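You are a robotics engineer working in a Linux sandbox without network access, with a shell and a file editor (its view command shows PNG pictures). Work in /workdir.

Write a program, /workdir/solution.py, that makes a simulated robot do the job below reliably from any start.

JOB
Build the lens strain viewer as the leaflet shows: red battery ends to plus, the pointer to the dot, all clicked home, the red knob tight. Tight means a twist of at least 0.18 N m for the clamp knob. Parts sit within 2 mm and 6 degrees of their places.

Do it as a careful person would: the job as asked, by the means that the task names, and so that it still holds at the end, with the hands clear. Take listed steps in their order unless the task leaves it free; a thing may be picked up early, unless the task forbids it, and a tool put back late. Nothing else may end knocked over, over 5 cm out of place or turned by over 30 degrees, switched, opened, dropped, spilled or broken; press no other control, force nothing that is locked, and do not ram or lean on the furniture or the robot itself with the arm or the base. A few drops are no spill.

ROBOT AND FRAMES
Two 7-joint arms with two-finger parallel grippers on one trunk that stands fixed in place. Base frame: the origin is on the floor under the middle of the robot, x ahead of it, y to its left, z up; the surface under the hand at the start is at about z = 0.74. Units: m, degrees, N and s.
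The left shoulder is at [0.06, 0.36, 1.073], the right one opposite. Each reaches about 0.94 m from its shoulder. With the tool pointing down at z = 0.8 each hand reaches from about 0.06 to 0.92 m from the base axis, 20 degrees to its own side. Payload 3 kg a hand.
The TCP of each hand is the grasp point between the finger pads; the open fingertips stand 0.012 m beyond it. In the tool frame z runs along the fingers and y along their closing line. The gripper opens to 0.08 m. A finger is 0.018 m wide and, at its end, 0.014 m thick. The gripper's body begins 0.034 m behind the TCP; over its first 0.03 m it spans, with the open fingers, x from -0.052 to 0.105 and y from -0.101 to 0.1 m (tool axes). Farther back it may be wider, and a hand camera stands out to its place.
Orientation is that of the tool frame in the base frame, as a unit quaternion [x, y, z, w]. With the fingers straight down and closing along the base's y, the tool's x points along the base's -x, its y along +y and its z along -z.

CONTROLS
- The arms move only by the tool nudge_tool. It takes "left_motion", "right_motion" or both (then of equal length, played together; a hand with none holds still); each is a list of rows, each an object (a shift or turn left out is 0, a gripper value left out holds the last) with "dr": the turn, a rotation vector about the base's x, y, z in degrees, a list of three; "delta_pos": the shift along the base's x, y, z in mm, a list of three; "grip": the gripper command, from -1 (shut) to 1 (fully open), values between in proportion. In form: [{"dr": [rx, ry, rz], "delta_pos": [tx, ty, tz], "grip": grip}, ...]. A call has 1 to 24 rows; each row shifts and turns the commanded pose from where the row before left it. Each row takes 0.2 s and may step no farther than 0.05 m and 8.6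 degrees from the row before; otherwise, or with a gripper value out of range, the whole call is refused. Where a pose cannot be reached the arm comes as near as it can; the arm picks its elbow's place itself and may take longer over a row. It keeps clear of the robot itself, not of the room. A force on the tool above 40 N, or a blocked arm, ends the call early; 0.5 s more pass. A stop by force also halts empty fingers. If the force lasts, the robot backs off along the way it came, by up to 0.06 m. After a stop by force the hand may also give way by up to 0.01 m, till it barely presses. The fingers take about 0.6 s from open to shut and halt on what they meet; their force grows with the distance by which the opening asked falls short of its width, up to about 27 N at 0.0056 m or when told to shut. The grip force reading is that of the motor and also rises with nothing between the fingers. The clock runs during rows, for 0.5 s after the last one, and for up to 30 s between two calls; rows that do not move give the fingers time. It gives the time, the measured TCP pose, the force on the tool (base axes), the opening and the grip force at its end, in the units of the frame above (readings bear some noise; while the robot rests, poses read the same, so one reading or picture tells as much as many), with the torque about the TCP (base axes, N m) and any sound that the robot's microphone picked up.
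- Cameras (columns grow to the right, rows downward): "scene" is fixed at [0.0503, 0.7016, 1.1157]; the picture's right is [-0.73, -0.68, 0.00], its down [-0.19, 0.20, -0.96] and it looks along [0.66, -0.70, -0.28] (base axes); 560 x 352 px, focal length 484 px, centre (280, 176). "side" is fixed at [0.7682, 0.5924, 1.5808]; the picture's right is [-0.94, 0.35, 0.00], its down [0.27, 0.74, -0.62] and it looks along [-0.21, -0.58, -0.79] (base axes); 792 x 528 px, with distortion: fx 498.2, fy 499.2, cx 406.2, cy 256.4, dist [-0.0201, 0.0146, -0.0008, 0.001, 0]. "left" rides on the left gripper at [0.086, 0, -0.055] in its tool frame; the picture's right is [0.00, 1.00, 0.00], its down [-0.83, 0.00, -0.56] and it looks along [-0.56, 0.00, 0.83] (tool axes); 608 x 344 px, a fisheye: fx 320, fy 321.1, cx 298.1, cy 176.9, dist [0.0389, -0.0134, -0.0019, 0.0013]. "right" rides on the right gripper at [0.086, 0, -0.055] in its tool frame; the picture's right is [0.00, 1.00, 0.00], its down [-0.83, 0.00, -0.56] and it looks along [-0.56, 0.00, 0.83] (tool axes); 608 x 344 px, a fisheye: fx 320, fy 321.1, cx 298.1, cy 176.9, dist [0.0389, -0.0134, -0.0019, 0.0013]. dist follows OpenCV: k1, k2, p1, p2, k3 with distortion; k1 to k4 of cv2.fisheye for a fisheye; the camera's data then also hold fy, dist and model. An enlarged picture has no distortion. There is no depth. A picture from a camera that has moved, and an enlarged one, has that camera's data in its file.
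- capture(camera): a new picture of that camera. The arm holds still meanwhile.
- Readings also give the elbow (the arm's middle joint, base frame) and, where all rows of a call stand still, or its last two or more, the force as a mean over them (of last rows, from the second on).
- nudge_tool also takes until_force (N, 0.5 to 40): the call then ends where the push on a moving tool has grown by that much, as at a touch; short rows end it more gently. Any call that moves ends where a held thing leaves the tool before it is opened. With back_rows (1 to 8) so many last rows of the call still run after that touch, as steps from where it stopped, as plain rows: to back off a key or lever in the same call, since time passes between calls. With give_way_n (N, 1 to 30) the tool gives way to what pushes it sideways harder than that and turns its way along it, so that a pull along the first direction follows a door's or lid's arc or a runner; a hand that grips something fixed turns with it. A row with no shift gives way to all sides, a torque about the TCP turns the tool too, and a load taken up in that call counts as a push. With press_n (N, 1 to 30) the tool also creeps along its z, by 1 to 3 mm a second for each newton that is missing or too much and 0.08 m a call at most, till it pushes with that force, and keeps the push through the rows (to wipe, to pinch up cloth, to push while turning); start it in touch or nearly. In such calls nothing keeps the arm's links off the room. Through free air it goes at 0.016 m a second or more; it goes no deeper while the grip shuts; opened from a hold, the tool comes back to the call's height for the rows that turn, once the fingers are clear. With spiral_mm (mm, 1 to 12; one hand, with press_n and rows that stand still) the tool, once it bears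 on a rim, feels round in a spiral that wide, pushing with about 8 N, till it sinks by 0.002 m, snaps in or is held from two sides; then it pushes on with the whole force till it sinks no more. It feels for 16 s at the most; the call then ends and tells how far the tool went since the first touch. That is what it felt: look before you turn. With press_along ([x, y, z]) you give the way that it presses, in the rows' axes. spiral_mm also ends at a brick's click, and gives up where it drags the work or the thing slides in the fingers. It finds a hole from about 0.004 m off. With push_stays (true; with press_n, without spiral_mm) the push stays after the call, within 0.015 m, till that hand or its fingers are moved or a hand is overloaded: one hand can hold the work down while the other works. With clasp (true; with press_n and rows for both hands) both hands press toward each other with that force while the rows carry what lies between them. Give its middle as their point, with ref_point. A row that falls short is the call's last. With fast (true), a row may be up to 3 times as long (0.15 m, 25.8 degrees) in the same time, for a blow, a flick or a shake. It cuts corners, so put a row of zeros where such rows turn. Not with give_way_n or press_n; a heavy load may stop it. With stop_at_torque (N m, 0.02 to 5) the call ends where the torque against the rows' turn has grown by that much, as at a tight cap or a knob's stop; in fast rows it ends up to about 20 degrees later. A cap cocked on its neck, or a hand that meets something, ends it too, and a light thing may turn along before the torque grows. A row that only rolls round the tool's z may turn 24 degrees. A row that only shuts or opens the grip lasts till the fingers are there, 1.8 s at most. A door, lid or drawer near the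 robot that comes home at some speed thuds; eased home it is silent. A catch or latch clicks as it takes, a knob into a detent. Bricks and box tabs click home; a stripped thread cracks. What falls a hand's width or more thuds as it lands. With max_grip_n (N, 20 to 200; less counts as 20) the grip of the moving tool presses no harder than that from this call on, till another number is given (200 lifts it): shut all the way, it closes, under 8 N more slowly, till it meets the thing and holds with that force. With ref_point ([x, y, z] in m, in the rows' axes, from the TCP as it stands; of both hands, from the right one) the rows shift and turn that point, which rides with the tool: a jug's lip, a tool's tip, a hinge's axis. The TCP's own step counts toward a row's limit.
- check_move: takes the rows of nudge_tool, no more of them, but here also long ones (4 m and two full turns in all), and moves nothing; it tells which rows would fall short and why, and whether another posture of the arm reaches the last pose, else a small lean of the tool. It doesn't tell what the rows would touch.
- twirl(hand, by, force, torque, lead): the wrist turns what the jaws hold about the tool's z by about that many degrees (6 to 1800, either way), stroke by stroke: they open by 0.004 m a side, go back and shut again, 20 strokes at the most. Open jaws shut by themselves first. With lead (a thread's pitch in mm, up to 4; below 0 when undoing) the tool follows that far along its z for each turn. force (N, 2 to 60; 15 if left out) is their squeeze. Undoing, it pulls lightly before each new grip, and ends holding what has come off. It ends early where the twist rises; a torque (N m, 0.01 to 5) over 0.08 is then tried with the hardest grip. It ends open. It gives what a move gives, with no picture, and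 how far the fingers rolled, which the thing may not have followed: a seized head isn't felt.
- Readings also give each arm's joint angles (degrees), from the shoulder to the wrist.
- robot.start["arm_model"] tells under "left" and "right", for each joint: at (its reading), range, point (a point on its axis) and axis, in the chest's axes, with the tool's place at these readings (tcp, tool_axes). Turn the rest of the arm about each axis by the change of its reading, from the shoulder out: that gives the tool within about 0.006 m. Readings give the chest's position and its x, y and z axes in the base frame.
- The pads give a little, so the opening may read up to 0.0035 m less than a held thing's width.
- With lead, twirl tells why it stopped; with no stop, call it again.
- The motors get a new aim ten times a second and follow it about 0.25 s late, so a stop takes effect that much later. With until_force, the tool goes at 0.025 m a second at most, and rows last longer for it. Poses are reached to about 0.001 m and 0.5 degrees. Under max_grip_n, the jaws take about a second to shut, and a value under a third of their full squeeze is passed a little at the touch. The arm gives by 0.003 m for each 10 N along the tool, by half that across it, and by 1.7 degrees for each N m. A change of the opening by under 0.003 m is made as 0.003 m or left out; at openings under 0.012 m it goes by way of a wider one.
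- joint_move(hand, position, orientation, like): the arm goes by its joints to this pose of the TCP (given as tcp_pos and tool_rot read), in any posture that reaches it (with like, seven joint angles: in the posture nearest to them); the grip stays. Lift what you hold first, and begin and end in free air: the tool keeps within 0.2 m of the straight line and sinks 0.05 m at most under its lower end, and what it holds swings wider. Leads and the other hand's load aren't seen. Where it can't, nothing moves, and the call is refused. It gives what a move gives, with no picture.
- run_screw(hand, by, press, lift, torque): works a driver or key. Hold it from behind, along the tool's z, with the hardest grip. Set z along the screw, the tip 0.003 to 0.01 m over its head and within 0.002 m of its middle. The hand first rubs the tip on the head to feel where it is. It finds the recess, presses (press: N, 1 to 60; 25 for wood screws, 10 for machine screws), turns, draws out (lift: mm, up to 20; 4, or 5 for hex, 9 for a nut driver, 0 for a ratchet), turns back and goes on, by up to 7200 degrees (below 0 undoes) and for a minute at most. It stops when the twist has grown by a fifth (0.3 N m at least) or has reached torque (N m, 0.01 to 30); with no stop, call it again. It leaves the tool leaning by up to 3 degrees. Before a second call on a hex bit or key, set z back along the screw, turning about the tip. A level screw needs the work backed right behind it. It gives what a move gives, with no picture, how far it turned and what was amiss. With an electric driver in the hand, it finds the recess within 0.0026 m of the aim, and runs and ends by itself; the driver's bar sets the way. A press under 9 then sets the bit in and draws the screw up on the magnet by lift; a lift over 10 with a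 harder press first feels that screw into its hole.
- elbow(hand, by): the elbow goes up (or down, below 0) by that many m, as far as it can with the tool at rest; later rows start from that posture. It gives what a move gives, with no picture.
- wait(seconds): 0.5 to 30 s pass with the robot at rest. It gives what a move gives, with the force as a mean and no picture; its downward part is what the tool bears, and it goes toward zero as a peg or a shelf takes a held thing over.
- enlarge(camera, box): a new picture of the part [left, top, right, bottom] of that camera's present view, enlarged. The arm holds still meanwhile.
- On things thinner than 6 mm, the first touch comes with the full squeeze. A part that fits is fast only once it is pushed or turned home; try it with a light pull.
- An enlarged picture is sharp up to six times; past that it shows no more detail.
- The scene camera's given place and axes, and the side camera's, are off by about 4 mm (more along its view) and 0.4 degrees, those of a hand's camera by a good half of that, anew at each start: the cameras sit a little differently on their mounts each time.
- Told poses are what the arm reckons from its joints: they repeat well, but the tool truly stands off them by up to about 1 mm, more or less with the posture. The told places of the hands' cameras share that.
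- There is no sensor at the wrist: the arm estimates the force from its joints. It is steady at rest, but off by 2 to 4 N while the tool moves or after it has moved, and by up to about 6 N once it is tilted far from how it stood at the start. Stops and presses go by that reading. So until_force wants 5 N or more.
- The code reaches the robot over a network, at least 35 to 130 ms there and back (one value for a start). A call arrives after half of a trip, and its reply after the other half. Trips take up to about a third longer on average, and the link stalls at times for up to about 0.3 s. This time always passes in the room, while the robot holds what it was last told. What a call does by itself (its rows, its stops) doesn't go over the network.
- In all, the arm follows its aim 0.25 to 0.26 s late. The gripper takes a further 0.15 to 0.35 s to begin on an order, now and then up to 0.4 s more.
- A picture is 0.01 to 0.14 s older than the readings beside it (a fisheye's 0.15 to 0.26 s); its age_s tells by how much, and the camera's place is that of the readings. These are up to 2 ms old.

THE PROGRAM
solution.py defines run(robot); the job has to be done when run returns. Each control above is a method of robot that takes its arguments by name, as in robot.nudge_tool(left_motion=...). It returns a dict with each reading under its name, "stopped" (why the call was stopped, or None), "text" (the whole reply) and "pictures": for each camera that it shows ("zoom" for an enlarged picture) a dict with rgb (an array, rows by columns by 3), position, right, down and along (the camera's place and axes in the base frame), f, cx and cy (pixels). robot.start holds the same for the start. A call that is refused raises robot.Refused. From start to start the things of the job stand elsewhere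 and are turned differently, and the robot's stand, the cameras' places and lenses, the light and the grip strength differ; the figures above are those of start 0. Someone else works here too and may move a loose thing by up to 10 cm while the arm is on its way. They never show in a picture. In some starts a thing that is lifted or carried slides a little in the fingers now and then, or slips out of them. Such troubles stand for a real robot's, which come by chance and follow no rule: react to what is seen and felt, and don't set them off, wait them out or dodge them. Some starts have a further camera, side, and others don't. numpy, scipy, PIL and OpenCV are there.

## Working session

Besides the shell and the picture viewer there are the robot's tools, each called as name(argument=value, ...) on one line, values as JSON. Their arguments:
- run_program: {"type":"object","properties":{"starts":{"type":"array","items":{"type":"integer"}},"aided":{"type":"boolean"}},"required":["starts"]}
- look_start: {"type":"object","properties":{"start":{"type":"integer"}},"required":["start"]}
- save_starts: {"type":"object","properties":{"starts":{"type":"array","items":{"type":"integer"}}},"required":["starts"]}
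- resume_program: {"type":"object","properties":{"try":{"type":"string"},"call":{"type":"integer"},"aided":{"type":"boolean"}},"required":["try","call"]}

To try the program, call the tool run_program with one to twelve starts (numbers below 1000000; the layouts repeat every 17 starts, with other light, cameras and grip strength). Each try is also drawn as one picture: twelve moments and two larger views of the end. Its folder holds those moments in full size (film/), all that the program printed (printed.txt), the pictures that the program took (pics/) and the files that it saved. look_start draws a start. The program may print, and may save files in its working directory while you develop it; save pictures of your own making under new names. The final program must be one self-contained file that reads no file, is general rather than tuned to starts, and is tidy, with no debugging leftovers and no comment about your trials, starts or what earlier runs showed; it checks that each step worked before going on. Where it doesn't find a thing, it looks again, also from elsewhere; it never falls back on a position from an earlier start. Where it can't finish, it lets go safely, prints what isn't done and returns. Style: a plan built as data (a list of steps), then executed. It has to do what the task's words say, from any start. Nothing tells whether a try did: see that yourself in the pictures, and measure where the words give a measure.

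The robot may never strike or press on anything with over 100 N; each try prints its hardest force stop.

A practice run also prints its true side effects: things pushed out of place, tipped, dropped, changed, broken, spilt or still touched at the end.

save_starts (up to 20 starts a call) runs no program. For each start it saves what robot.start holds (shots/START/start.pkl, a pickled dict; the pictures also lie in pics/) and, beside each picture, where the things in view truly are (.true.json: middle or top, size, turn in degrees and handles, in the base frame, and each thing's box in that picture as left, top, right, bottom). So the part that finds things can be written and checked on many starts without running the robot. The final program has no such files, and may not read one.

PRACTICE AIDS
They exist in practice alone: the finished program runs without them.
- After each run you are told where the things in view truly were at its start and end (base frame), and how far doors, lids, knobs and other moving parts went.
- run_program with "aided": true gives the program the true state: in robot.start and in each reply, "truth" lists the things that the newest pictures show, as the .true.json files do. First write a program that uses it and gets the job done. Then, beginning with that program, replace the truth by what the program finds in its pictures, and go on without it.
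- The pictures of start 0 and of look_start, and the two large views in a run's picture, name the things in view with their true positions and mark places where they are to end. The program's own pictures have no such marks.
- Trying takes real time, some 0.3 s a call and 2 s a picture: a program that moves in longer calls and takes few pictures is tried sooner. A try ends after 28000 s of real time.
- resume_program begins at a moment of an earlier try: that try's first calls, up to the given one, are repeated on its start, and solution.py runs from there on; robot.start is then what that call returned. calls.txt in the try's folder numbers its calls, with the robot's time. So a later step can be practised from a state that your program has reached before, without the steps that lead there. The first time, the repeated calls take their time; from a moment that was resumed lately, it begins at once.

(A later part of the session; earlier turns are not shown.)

run_program(starts=[270,258,259,260,262,263])

```text
start 270: the program ran to its end; ended at 1060 s after 606 calls; force stops 0; side effects: none; picture: runs/062_start270/film.png
truly, at the start (base frame, m): diffuser cup middle [0.489, -0.202, 0.766], turned 102.0 degrees; teal filter ring middle [0.467, -0.317, 0.756], turned -93.0 degrees; filter arm middle [0.655, 0.381, 0.771], turned -88.0 degrees; yellow filter ring middle [0.71, -0.093, 0.757], turned -88.0 degrees; eyepiece middle [0.669, -0.274, 0.766], turned -44.0 degrees; battery middle [0.704, 0.276, 0.759], turned 171.0 degrees; battery middle [0.493, 0.228, 0.759], turned -28.0 degrees; battery cover middle [0.559, 0.413, 0.761], turned -111.0 degrees; lamp module middle [0.713, -0.196, 0.763], turned 19.0 degrees; square column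 middle [0.654, 0.259, 0.821], turned -88.0 degrees; clamp knob middle [0.634, -0.108, 0.759], turned -72.0 degrees; dimmer knob middle [0.735, -0.285, 0.753], turned 45.0 degrees; right strain viewer parts board middle [0.599, -0.225, 0.75], turned -90.0 degrees; left strain viewer parts board middle [0.581, 0.336, 0.755], turned -88.0 degrees; viewer housing middle [0.629, 0.055, 0.764], turned -90.0 degrees
truly, at the end (base frame, m): diffuser cup middle [0.659, 0.056, 0.792], turned 103.0 degrees; teal filter ring middle [0.659, 0.056, 0.804], turned -48.0 degrees; filter arm middle [0.659, 0.083, 0.87], turned -90.0 degrees; yellow filter ring middle [0.659, 0.057, 0.87], turned -122.0 degrees; eyepiece middle [0.659, 0.057, 0.886], turned -43.0 degrees; battery middle [0.591, 0.027, 0.766], turned -90.0 degrees; battery middle [0.59, 0.084, 0.766], turned -90.0 degrees; battery cover middle [0.591, 0.056, 0.783], turned -90.0 degrees; lamp module middle [0.659, 0.056, 0.79], turned 90.0 degrees; square column middle [0.658, 0.124, 0.829], turned 0.0 degrees; clamp knob middle [0.658, 0.124, 0.89], turned -91.0 degrees; dimmer knob middle [0.661, -0.01, 0.786], turned -90.0 degrees
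battery 1: built in
battery 2: built in
cover: the fingers did not close on it as planned
cover: built in
dimmer knob: built in
lamp: built in
diffuser cup: built in
teal ring: built in
column: built in
filter arm: built in
clamp knob: built in
yellow ring: built in
eyepiece: built in

start 258: the program ran to its end; ended at 1415 s after 770 calls; force stops 0; side effects: none; picture: runs/062_start258/film.png
truly, at the start (base frame, m): diffuser cup middle [0.503, -0.243, 0.766], turned 7.0 degrees; teal filter ring middle [0.527, -0.356, 0.756], turned 130.0 degrees; filter arm middle [0.556, 0.378, 0.771], turned -88.0 degrees; yellow filter ring middle [0.44, -0.348, 0.761], turned -22.0 degrees; eyepiece middle [0.462, -0.138, 0.766], turned 30.0 degrees; battery middle [0.681, 0.227, 0.747], turned -77.0 degrees; battery middle [0.543, 0.159, 0.747], turned 164.0 degrees; battery cover middle [0.45, 0.398, 0.761], turned 63.0 degrees; lamp module middle [0.575, -0.049, 0.751], turned 64.0 degrees; square column middle [0.556, 0.256, 0.821], turned -88.0 degrees; clamp knob middle [0.366, -0.291, 0.753], turned 108.0 degrees; dimmer knob middle [0.555, -0.188, 0.76], turned 24.0 degrees; right strain viewer parts board middle [0.499, -0.225, 0.75], turned -90.0 degrees; viewer housing middle [0.529, 0.055, 0.764], turned -90.0 degrees; left strain viewer parts board middle [0.482, 0.333, 0.755], turned -88.0 degrees; strain viewer leaflet middle [0.83, 0.135, 0.873], turned -76.0 degrees
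truly, at the end (base frame, m): diffuser cup middle [0.556, 0.053, 0.792], turned 5.0 degrees; teal filter ring middle [0.557, 0.053, 0.804], turned 81.0 degrees; filter arm middle [0.557, 0.08, 0.87], turned -91.0 degrees; yellow filter ring middle [0.556, 0.054, 0.87], turned -17.0 degrees; eyepiece middle [0.557, 0.054, 0.886], turned 28.0 degrees; battery middle [0.488, 0.025, 0.766], turned -91.0 degrees; battery middle [0.489, 0.083, 0.766], turned -91.0 degrees; battery cover middle [0.488, 0.054, 0.783], turned 89.0 degrees; lamp module middle [0.556, 0.053, 0.79], turned 89.0 degrees; square column middle [0.557, 0.121, 0.829], turned -1.0 degrees; clamp knob middle [0.557, 0.121, 0.89], turned 139.0 degrees; dimmer knob middle [0.557, -0.013, 0.786], turned -91.0 degrees
battery 1: built in
battery 2: built in
cover: built in
dimmer knob: built in
lamp: built in
diffuser cup: built in
teal ring: built in
column: built in
filter arm: built in
clamp knob: built in
yellow ring: built in
eyepiece: built in

start 259: the program ran to its end; ended at 1062 s after 601 calls; force stops 0; side effects: none; picture: runs/062_start259/film.png
truly, at the start (base frame, m): diffuser cup middle [0.491, -0.306, 0.766], turned 104.0 degrees; teal filter ring middle [0.474, -0.388, 0.757], turned 112.0 degrees; filter arm middle [0.626, 0.254, 0.771], turned -86.0 degrees; yellow filter ring middle [0.472, -0.21, 0.756], turned 108.0 degrees; eyepiece middle [0.648, -0.453, 0.766], turned 77.0 degrees; battery middle [0.518, 0.325, 0.759], turned -168.0 degrees; battery middle [0.516, 0.271, 0.759], turned -151.0 degrees; battery cover middle [0.513, 0.11, 0.761], turned -156.0 degrees; lamp module middle [0.61, -0.381, 0.763], turned 51.0 degrees; square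 column middle [0.63, 0.132, 0.821], turned -86.0 degrees; clamp knob middle [0.705, -0.256, 0.759], turned 59.0 degrees; dimmer knob middle [0.705, -0.186, 0.752], turned -3.0 degrees; left strain viewer parts board middle [0.555, 0.207, 0.755], turned -86.0 degrees; right strain viewer parts board middle [0.605, -0.333, 0.75], turned -91.0 degrees; viewer housing middle [0.629, -0.045, 0.764], turned -90.0 degrees
truly, at the end (base frame, m): diffuser cup middle [0.66, -0.045, 0.792], turned 99.0 degrees; teal filter ring middle [0.66, -0.045, 0.804], turned 159.0 degrees; filter arm middle [0.659, -0.017, 0.87], turned -90.0 degrees; yellow filter ring middle [0.659, -0.044, 0.87], turned 1.0 degrees; eyepiece middle [0.659, -0.044, 0.886], turned 78.0 degrees; battery middle [0.591, -0.016, 0.766], turned -90.0 degrees; battery middle [0.591, -0.073, 0.767], turned -90.0 degrees; battery cover middle [0.591, -0.045, 0.783], turned 90.0 degrees; lamp module middle [0.659, -0.045, 0.79], turned 90.0 degrees; square column middle [0.659, 0.023, 0.829], turned 0.0 degrees; clamp knob middle [0.659, 0.023, 0.89], turned 68.0 degrees; dimmer knob middle [0.661, -0.111, 0.786], turned -91.0 degrees
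battery 1: built in
battery 2: built in
cover: built in
dimmer knob: built in
lamp: built in
diffuser cup: built in
teal ring: built in
column: built in
filter arm: built in
clamp knob: built in
yellow ring: built in
eyepiece: built in

start 260: the program ran to its end; ended at 1252 s after 718 calls; force stops 0; side effects: none; picture: runs/062_start260/film.png
truly, at the start (base frame, m): diffuser cup middle [0.638, -0.34, 0.766], turned 43.0 degrees; teal filter ring middle [0.482, -0.317, 0.758], turned 75.0 degrees; filter arm middle [0.602, 0.416, 0.771], turned -85.0 degrees; yellow filter ring middle [0.67, -0.214, 0.761], turned -155.0 degrees; eyepiece middle [0.535, -0.22, 0.766], turned 80.0 degrees; battery middle [0.509, 0.149, 0.747], turned 37.0 degrees; battery middle [0.362, 0.402, 0.747], turned -139.0 degrees; battery cover middle [0.529, 0.314, 0.761], turned -91.0 degrees; lamp module middle [0.527, -0.11, 0.763], turned -58.0 degrees; square column middle [0.608, 0.294, 0.821], turned -85.0 degrees; clamp knob middle [0.462, -0.155, 0.759], turned 92.0 degrees; dimmer knob middle [0.433, -0.112, 0.752], turned 83.0 degrees; right strain viewer parts board middle [0.568, -0.219, 0.75], turned -96.0 degrees; left strain viewer parts board middle [0.531, 0.368, 0.755], turned -85.0 degrees; viewer housing middle [0.579, 0.055, 0.764], turned -90.0 degrees; strain viewer leaflet middle [0.836, -0.067, 0.873], turned -95.0 degrees
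truly, at the end (base frame, m): diffuser cup middle [0.608, 0.056, 0.792], turned 39.0 degrees; teal filter ring middle [0.609, 0.057, 0.804], turned 105.0 degrees; filter arm middle [0.608, 0.084, 0.87], turned -90.0 degrees; yellow filter ring middle [0.608, 0.057, 0.87], turned -151.0 degrees; eyepiece middle [0.613, 0.062, 0.897], turned -13.0 degrees; battery middle [0.54, 0.085, 0.766], turned -89.0 degrees; battery middle [0.541, 0.027, 0.766], turned -90.0 degrees; battery cover middle [0.541, 0.056, 0.783], turned -90.0 degrees; lamp module middle [0.609, 0.056, 0.79], turned -90.0 degrees; square column middle [0.608, 0.124, 0.829], turned -90.0 degrees; clamp knob middle [0.608, 0.124, 0.89], turned 81.0 degrees; dimmer knob middle [0.611, -0.01, 0.786], turned -90.0 degrees
battery 1: built in
battery 2: built in
cover: built in
dimmer knob: built in
lamp: built in
diffuser cup: built in
teal ring: built in
column: built in
filter arm: built in
clamp knob: built in
yellow ring: it is no longer where it was
yellow ring: built in
eyepiece: the right arm was stopped: stopped (right hand): the held thing left the tool; the commanded pose is now the measured one
eyepiece: built in

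start 262: the program ran to its end; ended at 1010 s after 568 calls; force stops 0; side effects: none; picture: runs/062_start262/film.png
truly, at the start (base frame, m): diffuser cup middle [0.493, -0.413, 0.761], turned -90.0 degrees; teal filter ring middle [0.581, -0.393, 0.758], turned 117.0 degrees; filter arm middle [0.615, 0.323, 0.771], turned -95.0 degrees; yellow filter ring middle [0.567, -0.309, 0.761], turned 123.0 degrees; eyepiece middle [0.662, -0.388, 0.766], turned 97.0 degrees; battery middle [0.442, 0.171, 0.759], turned 34.0 degrees; battery middle [0.69, 0.249, 0.747], turned -98.0 degrees; battery cover middle [0.52, 0.297, 0.761], turned 110.0 degrees; lamp module middle [0.41, -0.154, 0.751], turned 137.0 degrees; square column middle [0.6, 0.202, 0.821], turned -95.0 degrees; clamp knob middle [0.528, -0.215, 0.759], turned -147.0 degrees; dimmer knob middle [0.677, -0.258, 0.76], turned 134.0 degrees; left strain viewer parts board middle [0.537, 0.287, 0.755], turned -95.0 degrees; viewer housing middle [0.579, 0.005, 0.764], turned -90.0 degrees; right strain viewer parts board middle [0.571, -0.269, 0.75], turned -88.0 degrees; strain viewer leaflet middle [0.885, 0.079, 0.873], turned -97.0 degrees
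truly, at the end (base frame, m): diffuser cup middle [0.61, 0.006, 0.792], turned -136.0 degrees; teal filter ring middle [0.61, 0.006, 0.804], turned 113.0 degrees; filter arm middle [0.609, 0.033, 0.87], turned -90.0 degrees; yellow filter ring middle [0.609, 0.006, 0.87], turned 123.0 degrees; eyepiece middle [0.609, 0.005, 0.886], turned 97.0 degrees; battery middle [0.541, -0.023, 0.766], turned -90.0 degrees; battery middle [0.541, 0.034, 0.767], turned -90.0 degrees; battery cover middle [0.541, 0.006, 0.783], turned 90.0 degrees; lamp module middle [0.609, 0.005, 0.79], turned 90.0 degrees; square column middle [0.609, 0.074, 0.829], turned -90.0 degrees; clamp knob middle [0.609, 0.074, 0.89], turned -158.0 degrees; dimmer knob middle [0.611, -0.06, 0.786], turned -90.0 degrees
battery 1: built in
battery 2: built in
cover: built in
dimmer knob: built in
lamp: built in
diffuser cup: built in
teal ring: built in
column: built in
filter arm: built in
clamp knob: built in
yellow ring: built in
eyepiece: built in

start 263: the program ran to its end; ended at 1065 s after 624 calls; force stops 0; side effects: none; picture: runs/062_start263/film.png
truly, at the start (base frame, m): diffuser cup middle [0.5, -0.227, 0.766], turned -151.0 degrees; teal filter ring middle [0.678, -0.386, 0.758], turned 148.0 degrees; filter arm middle [0.653, 0.304, 0.771], turned -90.0 degrees; yellow filter ring middle [0.496, -0.341, 0.761], turned 0.0 degrees; eyepiece middle [0.594, -0.37, 0.766], turned 168.0 degrees; battery middle [0.517, 0.164, 0.759], turned -41.0 degrees; battery middle [0.596, 0.18, 0.759], turned -66.0 degrees; battery cover middle [0.563, 0.311, 0.761], turned -90.0 degrees; lamp module middle [0.772, -0.209, 0.751], turned -159.0 degrees; square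 column middle [0.649, 0.182, 0.821], turned -90.0 degrees; clamp knob middle [0.602, -0.265, 0.759], turned -118.0 degrees; dimmer knob middle [0.668, -0.253, 0.76], turned -24.0 degrees; right strain viewer parts board middle [0.595, -0.279, 0.75], turned -93.0 degrees; left strain viewer parts board middle [0.579, 0.261, 0.755], turned -90.0 degrees; viewer housing middle [0.629, 0.005, 0.764], turned -90.0 degrees
truly, at the end (base frame, m): diffuser cup middle [0.659, 0.005, 0.792], turned -149.0 degrees; teal filter ring middle [0.659, 0.006, 0.804], turned 147.0 degrees; filter arm middle [0.659, 0.033, 0.87], turned -90.0 degrees; yellow filter ring middle [0.659, 0.006, 0.87], turned 0.0 degrees; eyepiece middle [0.659, 0.005, 0.886], turned 168.0 degrees; battery middle [0.591, 0.034, 0.766], turned -90.0 degrees; battery middle [0.591, -0.023, 0.766], turned -90.0 degrees; battery cover middle [0.591, 0.005, 0.783], turned -90.0 degrees; lamp module middle [0.659, 0.006, 0.79], turned -90.0 degrees; square column middle [0.659, 0.073, 0.829], turned -90.0 degrees; clamp knob middle [0.659, 0.073, 0.89], turned -117.0 degrees; dimmer knob middle [0.661, -0.061, 0.786], turned -90.0 degrees
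battery 1: built in
battery 2: built in
cover: built in
dimmer knob: built in
lamp: built in
diffuser cup: built in
teal ring: built in
column: built in
filter arm: built in
clamp knob: built in
yellow ring: built in
eyepiece: built in
```

```bash
cd /workdir && tail -60 runs/062_start260/calls.txt | cut -c1-260; ls runs/062_start260 runs/062_start260/film; cat dev/lp.py
```

```text
659 1150.0 s enlarge
660 1157.9 s joint_move
661 1158.7 s nudge_tool
662 1158.7 s enlarge
663 1168.0 s joint_move
664 1168.7 s nudge_tool
665 1168.8 s enlarge
666 1173.4 s nudge_tool
667 1175.5 s joint_move
668 1177.6 s joint_move
669 1178.8 s nudge_tool
670 1179.6 s nudge_tool
671 1179.6 s enlarge
672 1180.7 s nudge_tool
673 1183.3 s nudge_tool
674 1185.0 s nudge_tool
675 1186.0 s nudge_tool
676 1187.9 s nudge_tool
677 1188.8 s nudge_tool
678 1191.0 s joint_move
679 1193.0 s joint_move
680 1193.8 s nudge_tool
681 1193.9 s enlarge
682 1196.7 s nudge_tool
683 1197.5 s nudge_tool
684 1197.5 s enlarge
685 1202.4 s nudge_tool
686 1203.2 s nudge_tool
687 1203.2 s enlarge
688 1206.9 s enlarge
689 1208.3 s nudge_tool
690 1209.1 s nudge_tool
691 1209.9 s nudge_tool
692 1210.7 s nudge_tool
693 1211.5 s nudge_tool
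694 1212.2 s nudge_tool
695 1213.8 s nudge_tool
696 1215.1 s nudge_tool
697 1215.2 s enlarge
698 1216.1 s nudge_tool
699 1216.8 s nudge_tool
700 1216.9 s enlarge
701 1220.6 s enlarge
702 1222.1 s nudge_tool
703 1222.9 s nudge_tool
704 1223.7 s nudge_tool
705 1225.2 s nudge_tool
706 1235.3 s nudge_tool
707 1236.3 s nudge_tool
708 1237.7 s nudge_tool
709 1239.1 s nudge_tool
710 1240.4 s nudge_tool
711 1241.4 s nudge_tool
712 1242.6 s nudge_tool
713 1243.8 s nudge_tool
714 1245.8 s nudge_tool
715 1245.9 s enlarge
716 1248.4 s joint_move
717 1249.9 s joint_move
718 1251.5 s nudge_tool
runs/062_start260:
calls.txt
film
film.png
pics
printed.txt
solution.py

runs/062_start260/film:
00_0s.png
01_40s.png
02_66s.png
03_137s.png
04_208s.png
05_288s.png
06_362s.png
07_500s.png
08_685s.png
09_973s.png
10_1080s.png
11_1252s.png
"""list pictures of a clean run: python dev/lp.py RUN first last"""
import json,glob,sys,numpy as np
for f in sorted(glob.glob('/workdir/runs/%s/pics/*zoom.json'%sys.argv[1]),key=lambda f:int(f.split('/')[-1].split('_')[0])):
    n=int(f.split('/')[-1].split('_')[0])
    if int(sys.argv[2])<=n<=int(sys.argv[3]):
        j=json.load(open(f)); print(n,*np.round(np.array(j['position'])*1000).astype(int),'f%d'%j['f'],end=' | ')
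print()
```

View /workdir/runs/062_start260/film.png

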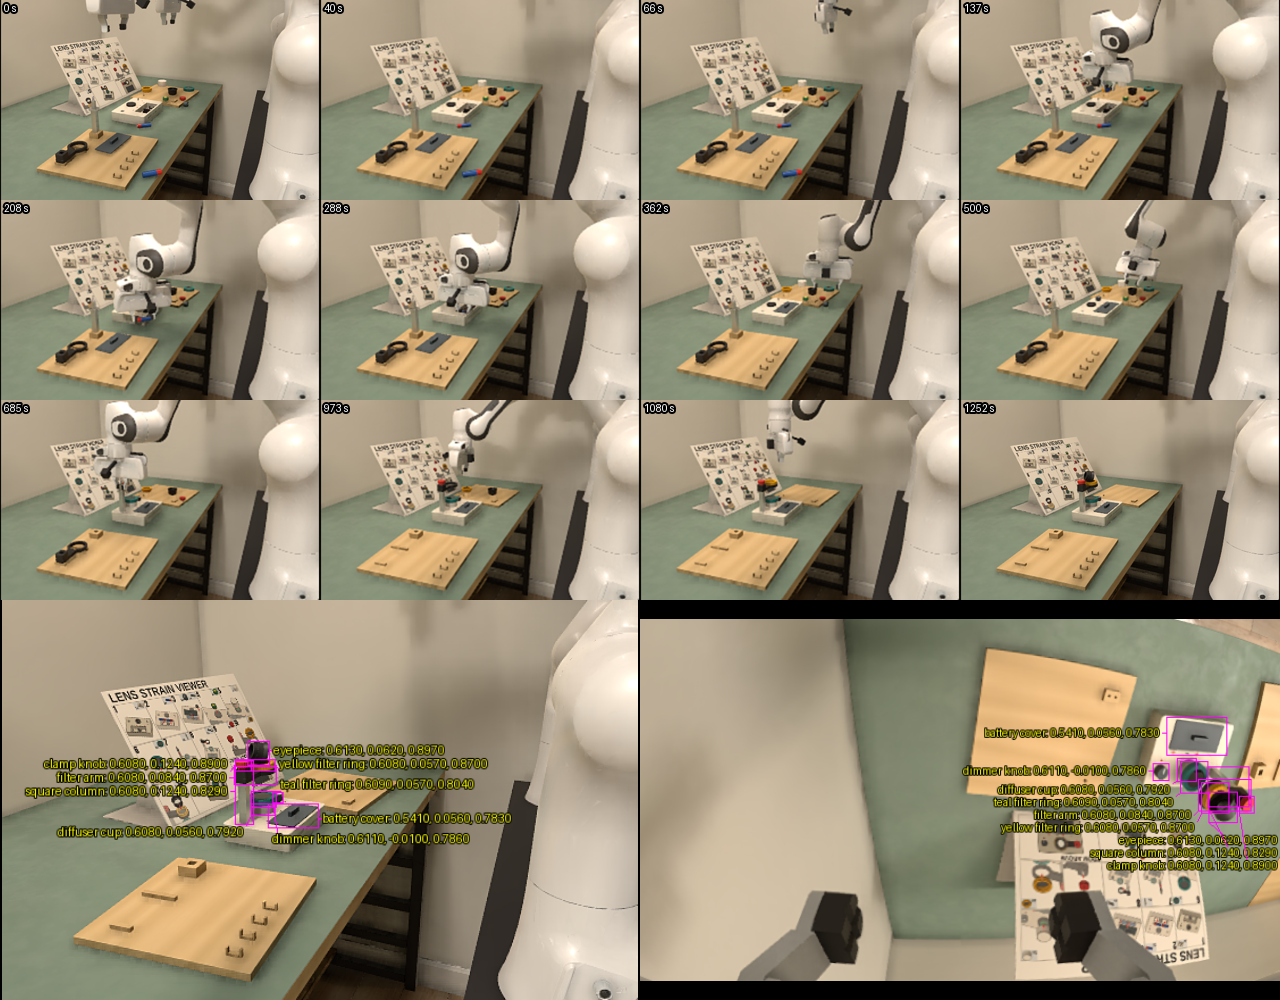

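```bash
cd /workdir && python dev/lp.py 062_start260 600 720; ls runs/062_start260/pics | tail -50 | tr '\n' ' '; cat dev/mont.py; cat runs/062_start260/printed.txt
```

```text
601 765 -250 913 f1040 | 604 770 -252 1051 f514 | 607 506 -274 1017 f513 | 610 639 -44 1016 f514 | 613 642 -198 912 f1040 | 616 498 -252 883 f1042 | 620 566 -362 867 f1021 | 630 548 -6 1004 f516 | 633 548 -6 956 f814 | 634 548 -6 956 f403 | 645 548 -6 966 f879 | 648 483 -311 916 f1038 | 651 637 -222 916 f1039 | 655 473 -282 877 f1052 | 672 557 -133 1050 f513 | 675 744 71 1016 f514 | 678 745 -153 1017 f514 | 681 749 -104 912 f1041 | 684 602 -155 882 f1039 | 689 696 -98 883 f1005 | 698 532 -220 889 f785 | 708 492 -248 927 f1040 | 711 667 -217 927 f1041 | 714 594 -316 897 f1035 | 717 552 -81 927 f1038 | 
634_zoom.json 634_zoom.png 645_zoom.json 645_zoom.png 648_zoom.json 648_zoom.png 651_zoom.json 651_zoom.png 655_zoom.json 655_zoom.png 672_zoom.json 672_zoom.png 675_zoom.json 675_zoom.png 678_zoom.json 678_zoom.png 681_zoom.json 681_zoom.png 684_zoom.json 684_zoom.png 689_zoom.json 689_zoom.png 698_zoom.json 698_zoom.png 708_zoom.json 708_zoom.png 711_zoom.json 711_zoom.png 714_zoom.json 714_zoom.png 717_zoom.json 717_zoom.png 723_zoom.json 723_zoom.png 733_zoom.json 733_zoom.png 736_zoom.json 736_zoom.png 740_zoom.json 740_zoom.png 741_zoom.json 741_zoom.png 750_zoom.json 750_zoom.png 753_zoom.json 753_zoom.png 754_zoom.json 754_zoom.png 768_zoom.json 768_zoom.png import cv2,numpy as np,sys
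def mont(files,out,cols=3,size=500,rot=False,label=True):
    ims=[]
    for f in files:
        im=cv2.imread(f) if isinstance(f,str) else f
        if rot: im=im[::-1,::-1]
        s=size/max(im.shape[:2]); im=cv2.resize(im,None,fx=s,fy=s,interpolation=cv2.INTER_AREA if s<1 else cv2.INTER_CUBIC)
        ims.append(im)
        if label and isinstance(f,str): cv2.putText(im,f.split('/')[-1][:-4],(3,14),0,0.45,(0,255,255),1)
    H=max(i.shape[0] for i in ims); W=max(i.shape[1] for i in ims)
    rows=(len(ims)+cols-1)//cols
    o=np.zeros((rows*H,cols*W,3),np.uint8)
    for k,im in enumerate(ims): o[k//cols*H:k//cols*H+im.shape[0],k%cols*W:k%cols*W+im.shape[1]]=im
    cv2.imwrite(out,o)
if __name__=='__main__':
    mont(sys.argv[4:],sys.argv[1],int(sys.argv[2]),abs(int(sys.argv[3])),rot=int(sys.argv[3])<0)
battery 1: built in
battery 2: built in
cover: built in
dimmer knob: built in
lamp: built in
diffuser cup: built in
teal ring: built in
column: built in
filter arm: built in
clamp knob: built in
yellow ring: it is no longer where it was
yellow ring: built in
eyepiece: the right arm was stopped: stopped (right hand): the held thing left the tool; the commanded pose is now the measured one
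eyepiece: built in
```

```bash
cd /workdir && cat src/g_arm.py
```

```text
# ---------------------------------------------------------------- an arm

class Trouble(Exception):
    """A move or a step did not go as planned."""


class Lost(Trouble):
    """A trouble against which another attempt won't help."""


STILL = {"delta_pos": [0, 0, 0]}
# A held part, its pose in the tool frame and its width between the fingers.
Load = namedtuple("Load", "name shape T width")


class Chain:
    """The joints of one arm. Its postures keep the elbow near its highest."""
    READINESS = np.array([1, 1, 0.05, 1, 0.5, 1, 1])

    def __init__(self, model, chest):
        self.at = np.array(model["at"])
        self.low, self.high = np.array(model["range"]).T
        self.low[3] = 22
        self.points = apply(chest, np.array(model["point"]) * 1000)
        self.axes = unit(model["axis"]) @ chest[:3, :3].T
        x, _, z = model["tool_axes"]
        self.tool = chest @ frame(np.array(model["tcp"]) * 1000, z, np.array(x))

    def forward(self, joints):
        """The tool's pose, and a point on the axis and the axis of each joint."""
        turns = Rotation.from_rotvec(self.axes * np.radians(joints - self.at)[:, None]).as_matrix()
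        T, points, axes = np.eye(4), np.empty((7, 3)), np.empty((7, 3))
        for k, (p, R) in enumerate(zip(self.points, turns)):
            points[k], axes[k] = T[:3, :3] @ p + T[:3, 3], T[:3, :3] @ self.axes[k]
            T = T @ pose(p - R @ p, R)
        return T @ self.tool, points, axes

    def guess(self, goal):
        joints = np.array([0, 20, 0, 105, 0, 60, 0.0])
        joints[0] = heading(goal[:3, 3] - self.points[0]) * np.sign(self.axes[0, 2])
        joints[6] = wrap(heading(goal[:3, 1]) - heading(self.forward(joints)[0][:3, 1])) * np.sign(self.axes[6, 2])
        return joints

    def solve(self, goal, slack=6, near=None):
        """The joint angles for a tool pose, or None where a joint would have less than that slack."""
        joints = self.guess(goal) if near is None else np.array(near)
        for _ in range(40):
            T, points, axes = self.forward(joints)
            miss = np.r_[(goal[:3, 3] - T[:3, 3]) / 300, cv2.Rodrigues(goal[:3, :3] @ T[:3, :3].T)[0].ravel()]
            if np.abs(miss).max() < 0.003:
                middle = (self.low + self.high) / 2
                joints = wrap(joints - middle) + middle
                return joints if self.slack(joints) > slack else None
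            J = np.c_[np.cross(axes, T[:3, 3] - points) / 300, axes].T
            step = np.degrees(self.READINESS * (np.linalg.solve(J * self.READINESS @ J.T + 1e-3 * np.eye(6), miss) @ J))
            joints += step * min(1, 20 / np.abs(step).max())
        return None

    def slack(self, joints):
        return np.minimum(joints - self.low, self.high - joints).min()

    def links(self, joints):
        """Centres and radii of balls that cover the elbow, the forearm and the wrist."""
        tool, points, axes = self.forward(joints)
        elbow = [points[3] + 65 * axes[3], points[3] - 65 * axes[3]]
        forearm = np.linspace(points[3], points[4], 6)
        wrist = [points[5] + 70 * axes[5], points[5] - 55 * axes[5], apply(tool, (0, 0, -210))]
        return np.r_[elbow, forearm, wrist], np.r_[np.full(8, 68), 58, 58, 58]


class Arm:
    """One arm with its gripper and camera.

    `aim` follows the pose that the arm was last told to hold, `mount` is how far the camera sits off its told place,
    and `idle` is the force that the arm read before its last touch.
    """

    def __init__(self, link, side):
        self.link, self.side = link, side
        self.out = 1 if side == "left" else -1
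        start = link.robot.start
        chest = pose(np.array(start["chest position"]) * 1000, np.array(start["chest axes"]).T)
        self.chain = Chain(start["arm_model"][side], chest)
        self.lens = start["pictures"][side]
        self.mount, self.cast = np.eye(4), None
        self.aim, self.idle = self.tool, np.zeros(3)
        self.load = None

    def reading(self, name):
        return np.array(self.link.reading[f"{self.side}_{name}"], float)

    @property
    def tool(self):
        return pose(self.reading("tcp_pos") * 1000, Rotation.from_quat(self.reading("tool_rot")).as_matrix())

    @property
    def joints(self):
        return self.reading("joint angles")

    @property
    def gap(self):
        return float(self.reading("finger_gap")) * 1000

    @property
    def slipped(self):
        """Whether the fingers have closed much further since they took their part."""
        return self.load is not None and self.gap < 0.6 * self.load.width

    def nudge(self, rows, **options):
        """Plays rows; gives the reason of an early end, or None."""
        for first in range(0, len(rows), 24):
            self.link.call("nudge_tool", **{f"{self.side}_motion": rows[first:first + 24]}, **options)
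            if self.link.reading["stopped"]:
                self.aim = self.tool
                return self.link.reading["stopped"]
        return None

    def rows_through(self, poses, step):
        rows, here = [], self.aim
        for goal in poses:
            move = np.r_[goal[:3, 3] - here[:3, 3], untwist(goal @ inverse(here))[3:]]
            count = int(np.ceil(max(np.linalg.norm(move[:3]) / step, np.linalg.norm(move[3:]) / 8, 1e-6)))
            rows += [{"delta_pos": list(move[:3] / count), "dr": list(move[3:] / count)}] * count
            here = goal
        return rows

    def follow(self, poses, step=40, **options):
        """Moves through the poses; gives the reason of an early end, or None."""
        rows = self.rows_through(poses, step)
        self.aim = poses[-1]
        return self.nudge(rows, **options)

    def move(self, poses, step=40, **options):
        """Moves through free air and makes sure of the arrival."""
        for _ in range(3):
            stop = self.follow(poses, step, **options)
            if stop:
                raise Trouble(f"the {self.side} arm was stopped: {stop}")
            distance, turned = apart(self.tool, poses[-1])
            if distance < 2.5 and turned < 1.5:
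                return
            self.aim, poses = self.tool, poses[-1:]
            if distance > 25 or turned > 8:
                break
        raise Trouble(f"the {self.side} arm fell short of its pose")

    def swing(self, joints, goal):
        """Goes by the joints to a pose in free air, in that posture; where this is refused, the same way by rows."""
        try:
            self.link.call("joint_move", hand=self.side, position=list(goal[:3, 3] / 1000), like=list(joints),
                           orientation=list(Rotation.from_matrix(goal[:3, :3]).as_quat()))
        except Trouble:
            way = [self.chain.forward(each)[0] for each in np.linspace(self.joints, joints, 7)[1:-1]]
            return self.move([*way, goal], 25)
        self.aim = goal
        if self.link.reading["stopped"] or apart(self.tool, goal)[0] > 10:
            self.aim = self.tool
            raise Trouble(f"the {self.side} arm was stopped: {self.link.reading['stopped']}")

    def slide(self, by, step=10, **options):
        return self.follow([shift(*by) @ self.aim], step, **options)

    def trim(self, goal, within=0.3, free=None, tries=5):
        """Works off what the arm misses of a pose close by, but for a miss along `free`."""
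        for attempt in range(tries):
            miss = goal[:3, 3] - self.tool[:3, 3]
            spin = untwist(goal @ inverse(self.tool))[3:]
            across = miss if free is None else miss - free * (miss @ free)
            if np.linalg.norm(across) < within and np.linalg.norm(miss) < 1.2 and np.linalg.norm(spin) < 0.5:
                return
            gain = 1.0 if attempt == 0 and np.linalg.norm(miss) > 1.5 else 0.7
            axes = twist(np.r_[0, 0, 0, gain * spin])[:3, :3] @ self.aim[:3, :3]
            self.follow([pose(self.aim[:3, 3] + gain * miss, axes)], 5)

    def rest(self, rows=2):
        self.nudge([STILL] * rows)

    def feel(self, by, force=7, step=2):
        """Slides till the push grows by that force; tells whether it did."""
        self.idle = self.reading("force")
        stop = self.slide(by, step, until_force=force)
        if self.slipped:
            raise Trouble(f"the {self.load.name} slipped from its grip")
        return stop is not None

    def press(self, enough):
        """Pushes down ever harder, till that is enough or the push is 31 N; tells whether it was enough.

        Under load the arm gives outward about its shoulder, which would jam the part, so it is steered against that.
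        """
        if enough():
            return True
        self.rest(2)
        start = self.tool[:3, 3]
        out = (start - self.chain.points[0]) * (1, 1, 0)
        way = -Z - out * (self.chain.points[0, 2] - start[2]) / (out @ out)
        for _ in range(16):
            force = self.reading("force")
            if enough() or np.linalg.norm(force) > 31:
                break
            aside = 0.7 * (start - self.tool[:3, 3] + 0.25 * (force - self.idle)) * (1, 1, 0)
            rows = self.rows_through([shift(*2 * way + aside) @ self.aim], 1.2)
            self.aim = shift(*2 * way + aside) @ self.aim
            if self.nudge(rows + [STILL] * 2):
                break
        self.follow([pose(self.tool[:3, 3], self.aim[:3, :3])], 3)
        return enough()

    def open_to(self, gap):
        """Moves the fingers; once more if they were halted by a stop. Tells whether they got their way."""
        return any(self.nudge([{"grip": float(np.clip(gap / 40 - 1, -1, 1))}]) is None for _ in range(2))

    def look(self, point, radius):
        """An enlarged picture of what lies within the radius of a point."""
        lens = self.lens
        p = apply(inverse(self.tool @ LENS @ self.mount), point)
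        off = np.arctan2(np.hypot(p[0], p[1]), p[2])
        bent = off * (1 + sum(k * off ** (2 * i + 2) for i, k in enumerate(lens["dist"])))
        middle = np.array([lens["cx"], lens["cy"]]) + lens["f"] * bent * unit(p[:2])
        size = np.array(lens["rgb"].shape[1::-1], float)
        middle = np.clip(middle, 12, size - 12)
        half = np.minimum(max(45, lens["f"] * np.arctan(radius / np.linalg.norm(p))), np.minimum(middle, size - middle))
        box = [float(v) for v in np.r_[middle - half, middle + half].round(2)]
        picture = self.link.robot.enlarge(camera=self.side, box=box)["pictures"]["zoom"]
        view = View(picture)
        view.tool = pose(self.tool[:3, 3], (view.T @ inverse(LENS))[:3, :3])
        view.T = view.tool @ LENS @ self.mount
        if self.cast is None:
            self.cast = table_tint(view.rgb)
        view.hand, view.cast = fingers(view.tool, self.gap), self.cast
        return view


class Link:
    """The robot, its newest readings and the number of clicks that it has heard."""

    def __init__(self, robot):
        self.robot, self.reading, self.clicks = robot, robot.start, 0

    def call(self, name, **arguments):
        try:
            self.reading = getattr(self.robot, name)(**arguments)
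        except self.robot.Refused as refusal:
            raise Trouble(f"{name} was refused: {refusal}") from None
        self.clicks += any(word in str(self.reading.get("heard")) for word in ("snap", "click"))
        return self.reading
```

```bash
cd /workdir && cat src/b_models.py src/e_kinds.py
```

```text
# ---------------------------------------------------------------- what stands on the table

TABLE_HEIGHT = 740.0


def housing_shape():
    """The housing, with its origin in the middle of the top face."""
    body = Solid([(0, -38), (7, -38), (8.4, -34.7), (8.4, -1.3), (7.1, 0), (0, 0)], (60.6, 81.6), colour="white")
    socket = Solid([(0, 0), (19.1, 0), (19.1, 6.7), (18.1, 7.7), (0, 7.7)], at=shift(31), lines=(1,), colour="dark")
    shaft = block(2.25, 3, 0, 8.8, shift(33, -66), outline=False)
    clips = [block(10.3, half, -23, top, shift(-37, y), outline=False, colour="dark")
             for y, half, top in ((0, 3, -5), (-47.5, 3, -9), (-9.5, 3, -9), (9.5, 3, -9), (47.5, 3, -9))]
    marks = [mark(disc(2), 14, -66, 0), mark(bar(6.15, 6.15), 31, 68, -1.3), mark(bar(24.9, 54.2), -37, 0, -1.3)]
    for x, z in ((-3, 0), (-19.5, -22.9), (-54.5, -22.9)):
        marks += [mark(cross(4.5, 0.8), x, y, z) for y in (-45.15, 12.2)]
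        marks += [mark(bar(0.8, 3.5), x, y, z) for y in (45.15, -12.2)]
    cuts = [block(25.2, 54.5, -23, 20, shift(-37)), block(6.4, 6.4, -20, 20, shift(31, 68))]
    return Shape([body, socket, shaft, *clips], cuts, marks, step=2.5)


def board_shape(fixtures):
    """A parts board, with its origin in the middle of the top face."""
    blocks = [block(dx, dy, 0, top, shift(x, y)) for x, y, dx, dy, top in fixtures]
    return Shape([block(125, 125, -12, 0), *blocks], step=4)


HOUSING = housing_shape()
OVER_BAY = Shape([block(28, 59, 0, 4, shift(-37))], step=8)
CRADLES = [(-92.2 + x, y, dx, 2.9, top) for y in (-13.8, 24.1, 61.2, 99.1)
           for x, dx, top in ((-9.2, 1.8, 12.6), (0, 9, 4.4), (9.2, 1.8, 12.6))]
LEFT_BOARD = board_shape([(70, -80, 16, 16, 18), (76, 4.5, 26.5, 4, 7), (76, 89.2, 16, 4, 7), *CRADLES])
RIGHT_BOARD = board_shape([(-85, 85, 10, 14, 8), (74.7, 82.5, 2.4, 2.4, 8)])
LEAFLET = Shape([block(3, 214, -3, 300, shift(2) @ turn(Y, 27), colour="any"),
                 block(60, 205, 0, 130, shift(134), colour="any")], step=8)


# ---------------------------------------------------------------- the parts, with z up as they sit when built in

def lathe(colour, *profile, **more):
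    return Solid(profile, colour=colour, **more)


def pane(radius, low, high):
    """A glass or a filter, in which any colour may show."""
    return lathe("any", (0, low), (radius, low), (radius, high), (0, high), outline=False)


BATTERY = Shape([lathe("blue", (0, -25.25), (6.75, -25.25), (7.25, -24.75), (7.25, 10.5), (0, 10.5), lines=(3,)),
                 lathe("red", (0, 10.5), (7.25, 10.5), (7.25, 23), (6.75, 23.5), (0, 23.5)),
                 lathe(None, (0, 23.5), (2.3, 23.5), (2.3, 25.25), (0, 25.25), outline=False)], step=1)
COVER = Shape([block(59, 28, 3.3, 6.3, round_by=3, colour="dark"),
               Solid([(0, 0), (0.3, 0), (1.8, 1.5), (1.8, 3.3), (0, 3.3)], (52.7, 23.1), colour="dark"),
               block(17.3, 4.1, 6.3, 17.3, round_by=1.5, colour="dark")], step=2)
DIMMER = Shape([lathe("dark", (0, 0), (11.2, 0), (12, 0.8), (12, 15), (11, 16), (0, 16))], step=1)
LAMP = Shape([lathe("green", (0, 0), (12.5, 0), (13, 0.5), (13, 11.9), (11.7, 13.2), (0, 13.2)),
              lathe("yellow", (0, 13.2), (7, 13.2), (6.2, 14.5), (0, 14.5), lines=(1,))], step=1)
PIN_AXIS, PIN_RADIUS = np.array([(0, 6, z) for z in np.arange(-6.5, 0, 0.5)]), 1.4  # one of the lamp's two pins
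CUP = Shape([lathe("white", (0, 24), (19.7, 24), (19.7, 1.2), (20.9, 0), (23, 0), (23, 26.6), (21.6, 28), (0, 28))],
            step=1.3)
TEAL = Shape([lathe("teal", (0, 7.5), (18, 7.5), (19, 9), (23.6, 9), (23.6, 1), (24.6, 0), (27.5, 0), (27.5, 12.5),
                    (18.8, 12.5), (18.8, 10.8), (0, 10.8), lines=(2, 9)), pane(18.8, 9, 10.8)], step=1.5)
COLUMN = Shape([block(6, 6, 0, 15.7, colour="white"), block(8, 8, 15.7, 90.6, colour="white"),
                block(12, 12, 90.6, 96.2, colour="white"), block(5, 5, 96.2, 119, colour="white"),
                lathe(None, (0, 119), (2.85, 119), (2.85, 134), (1.9, 135), (0, 135))], step=1.5)
ARM = Shape([lathe("dark", (21.5, 5), (21.5, 0), (27.8, 0), (27.8, 10.2), (21.5, 10.2), (21.5, 5), at=shift(68)),
             block(13.5, 12.6, 0, 23.6, round_by=4.7, colour="dark"),
             block(18, 12.5, 0, 10.2, shift(26), colour="dark")],
            [block(5.3, 5.3, -5, 30)], [mark(bar(5.3, 5.3), 0, 0, 23.6)], step=2)
CLAMP = Shape([lathe("red", (3.3, 5), (3.3, 0), (8.8, 0), (8.8, 5.1), (13.7, 5.1), (13.7, 15.2), (3.3, 15.2), (3.3, 5),
                     lines=(1, 6))], step=1)
YELLOW = Shape([lathe("yellow", (0, 2.8), (17.9, 2.8), (17.9, 0), (19.5, 0), (21.1, 1.6), (21.1, 8), (26, 8), (26, 19),
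                      (19, 19), (17.9, 17.9), (17.9, 6), (0, 6)), pane(17.9, 2.8, 6)], step=1.5)
EYEPIECE = Shape([lathe("dark", (0, 11), (13.9, 11), (13.9, 0), (16.3, 0), (17.4, 1.1), (17.4, 7), (21, 7), (21, 18.6),
                        (24, 28), (21, 28), (17, 18.8), (14, 18.8), (14, 16), (0, 16), lines=(1, 12)),
                  pane(13.9, 11, 16)], step=1.3)


# ---------------------------------------------------------------- what is known of each part beforehand

def facings(count):
    """Poses whose z axes cover the sphere, the upright ones first, each with a level y axis."""
    k = np.arange(count) + 0.5
    tilts, yaws = np.degrees(np.arccos(1 - 2 * k / count)), 137.508 * k
    return [np.eye(4), turn(Y, 180)] + [turn(Z, yaw) @ turn(Y, tilt) for yaw, tilt in zip(yaws, tilts)]


def spun(period, leans, step=8):
    """Poses of a flat or long thing, at any heading."""
    return [turn(Z, yaw) @ lean for lean in leans for yaw in np.arange(0, period, step)]


# The fingers close across a part's z axis, on a point that lies `depth` beyond the TCP.
# A grasp with a price under 20 may build the part in; the others serve only to move it.
Grasp = namedtuple("Grasp", "point width depth price")


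def grasps(width, depth, prices):
    """Grasps on the axis, at the heights for which prices are given."""
    return [Grasp((0, 0, height), width, depth, price) for height, price in prices.items()]


@dataclass
class Kind:
    name: str
    shape: Shape
    poses: list            # how it may lie, for the search in the pictures
    grasps: list
    spin: float = 15       # the turn about z from one closing line to the next
    period: float = 0      # the turn about z after which it fits its seat again; 0 for any
    rests: tuple = (0, 90)  # the tilts of z at which it can be set down, best first
    hollows: tuple = ()    # (x, z, radius) of openings, through which anything may show

    @property
    def round(self):
        return self.spin < 90

    @property
    def colours(self):
        return {solid.colour for solid in self.shape.solids} - {None, "any"}


ANY_WAY = facings(150)
FLAT = [np.eye(4), turn(X, 20), turn(X, -20)]
FALLEN = [turn(Y, 10) @ turn(X, 180), turn(Y, -11) @ turn(X, 90), turn(Y, -11) @ turn(X, -90),
          turn(Y, -25), turn(Y, -50), turn(Y, 25)]
KINDS = {kind.name: kind for kind in (
    Kind("battery", BATTERY, spun(180, [turn(Y, tilt) for tilt in (90, 72, 108, 55, 125)]) + [np.eye(4)],
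         grasps(14.5, 7.5, {0: 0, 4: 8, -4: 8, 10: 20, -10: 20, 17: 28, -17: 28}), rests=(90,)),
    Kind("cover", COVER, spun(180, FLAT + [turn(Y, 12), turn(Y, -12)], 6),
         [Grasp((x, 0, 13.5), 8, 6, abs(x)) for x in (0, -12, 12)], 180, 180, (0,)),
    Kind("dimmer knob", DIMMER, ANY_WAY, grasps(24, 6, {9: 0, 12: 8, 6: 20}), period=360),
    Kind("lamp", LAMP, ANY_WAY, grasps(26, 6, {8: 0, 10.5: 8, 4.5: 20}), period=180),
    Kind("diffuser cup", CUP, ANY_WAY, grasps(46, 6, {16: 0, 21: 8, 9: 20})),
    Kind("teal ring", TEAL, ANY_WAY, grasps(55, 6, {8: 0, 10.5: 8, 4: 20}), hollows=((0, 13, 20), (0, 0, 21))),
    Kind("column", COLUMN, spun(90, [np.eye(4)]) + spun(360, [turn(Y, 88)], 5),
         grasps(10, 6, {107: 0}) + grasps(16, 6, {70: 15}), 90, 90, (90,)),
    Kind("filter arm", ARM, spun(360, FLAT + FALLEN), grasps(25.2, 6, {17: 0}), 180, 360, (0,),
         ((68, 0, 22), (68, 10, 22))),
    Kind("clamp knob", CLAMP, ANY_WAY, grasps(28, 6, {10: 0, 12.5: 8, 7.5: 20})),
    Kind("yellow ring", YELLOW, ANY_WAY, grasps(52, 6, {15.5: 0, 17: 8, 11: 20}), hollows=((0, 19, 18), (0, 0, 18))),
    Kind("eyepiece", EYEPIECE, ANY_WAY, grasps(48, 3, {27.5: 0}) + grasps(44, 6, {14: 20}),
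         hollows=((0, 19, 15), (0, 0, 14))))}


def kind_of(name):
    return KINDS[name.rstrip(" 12")]
```

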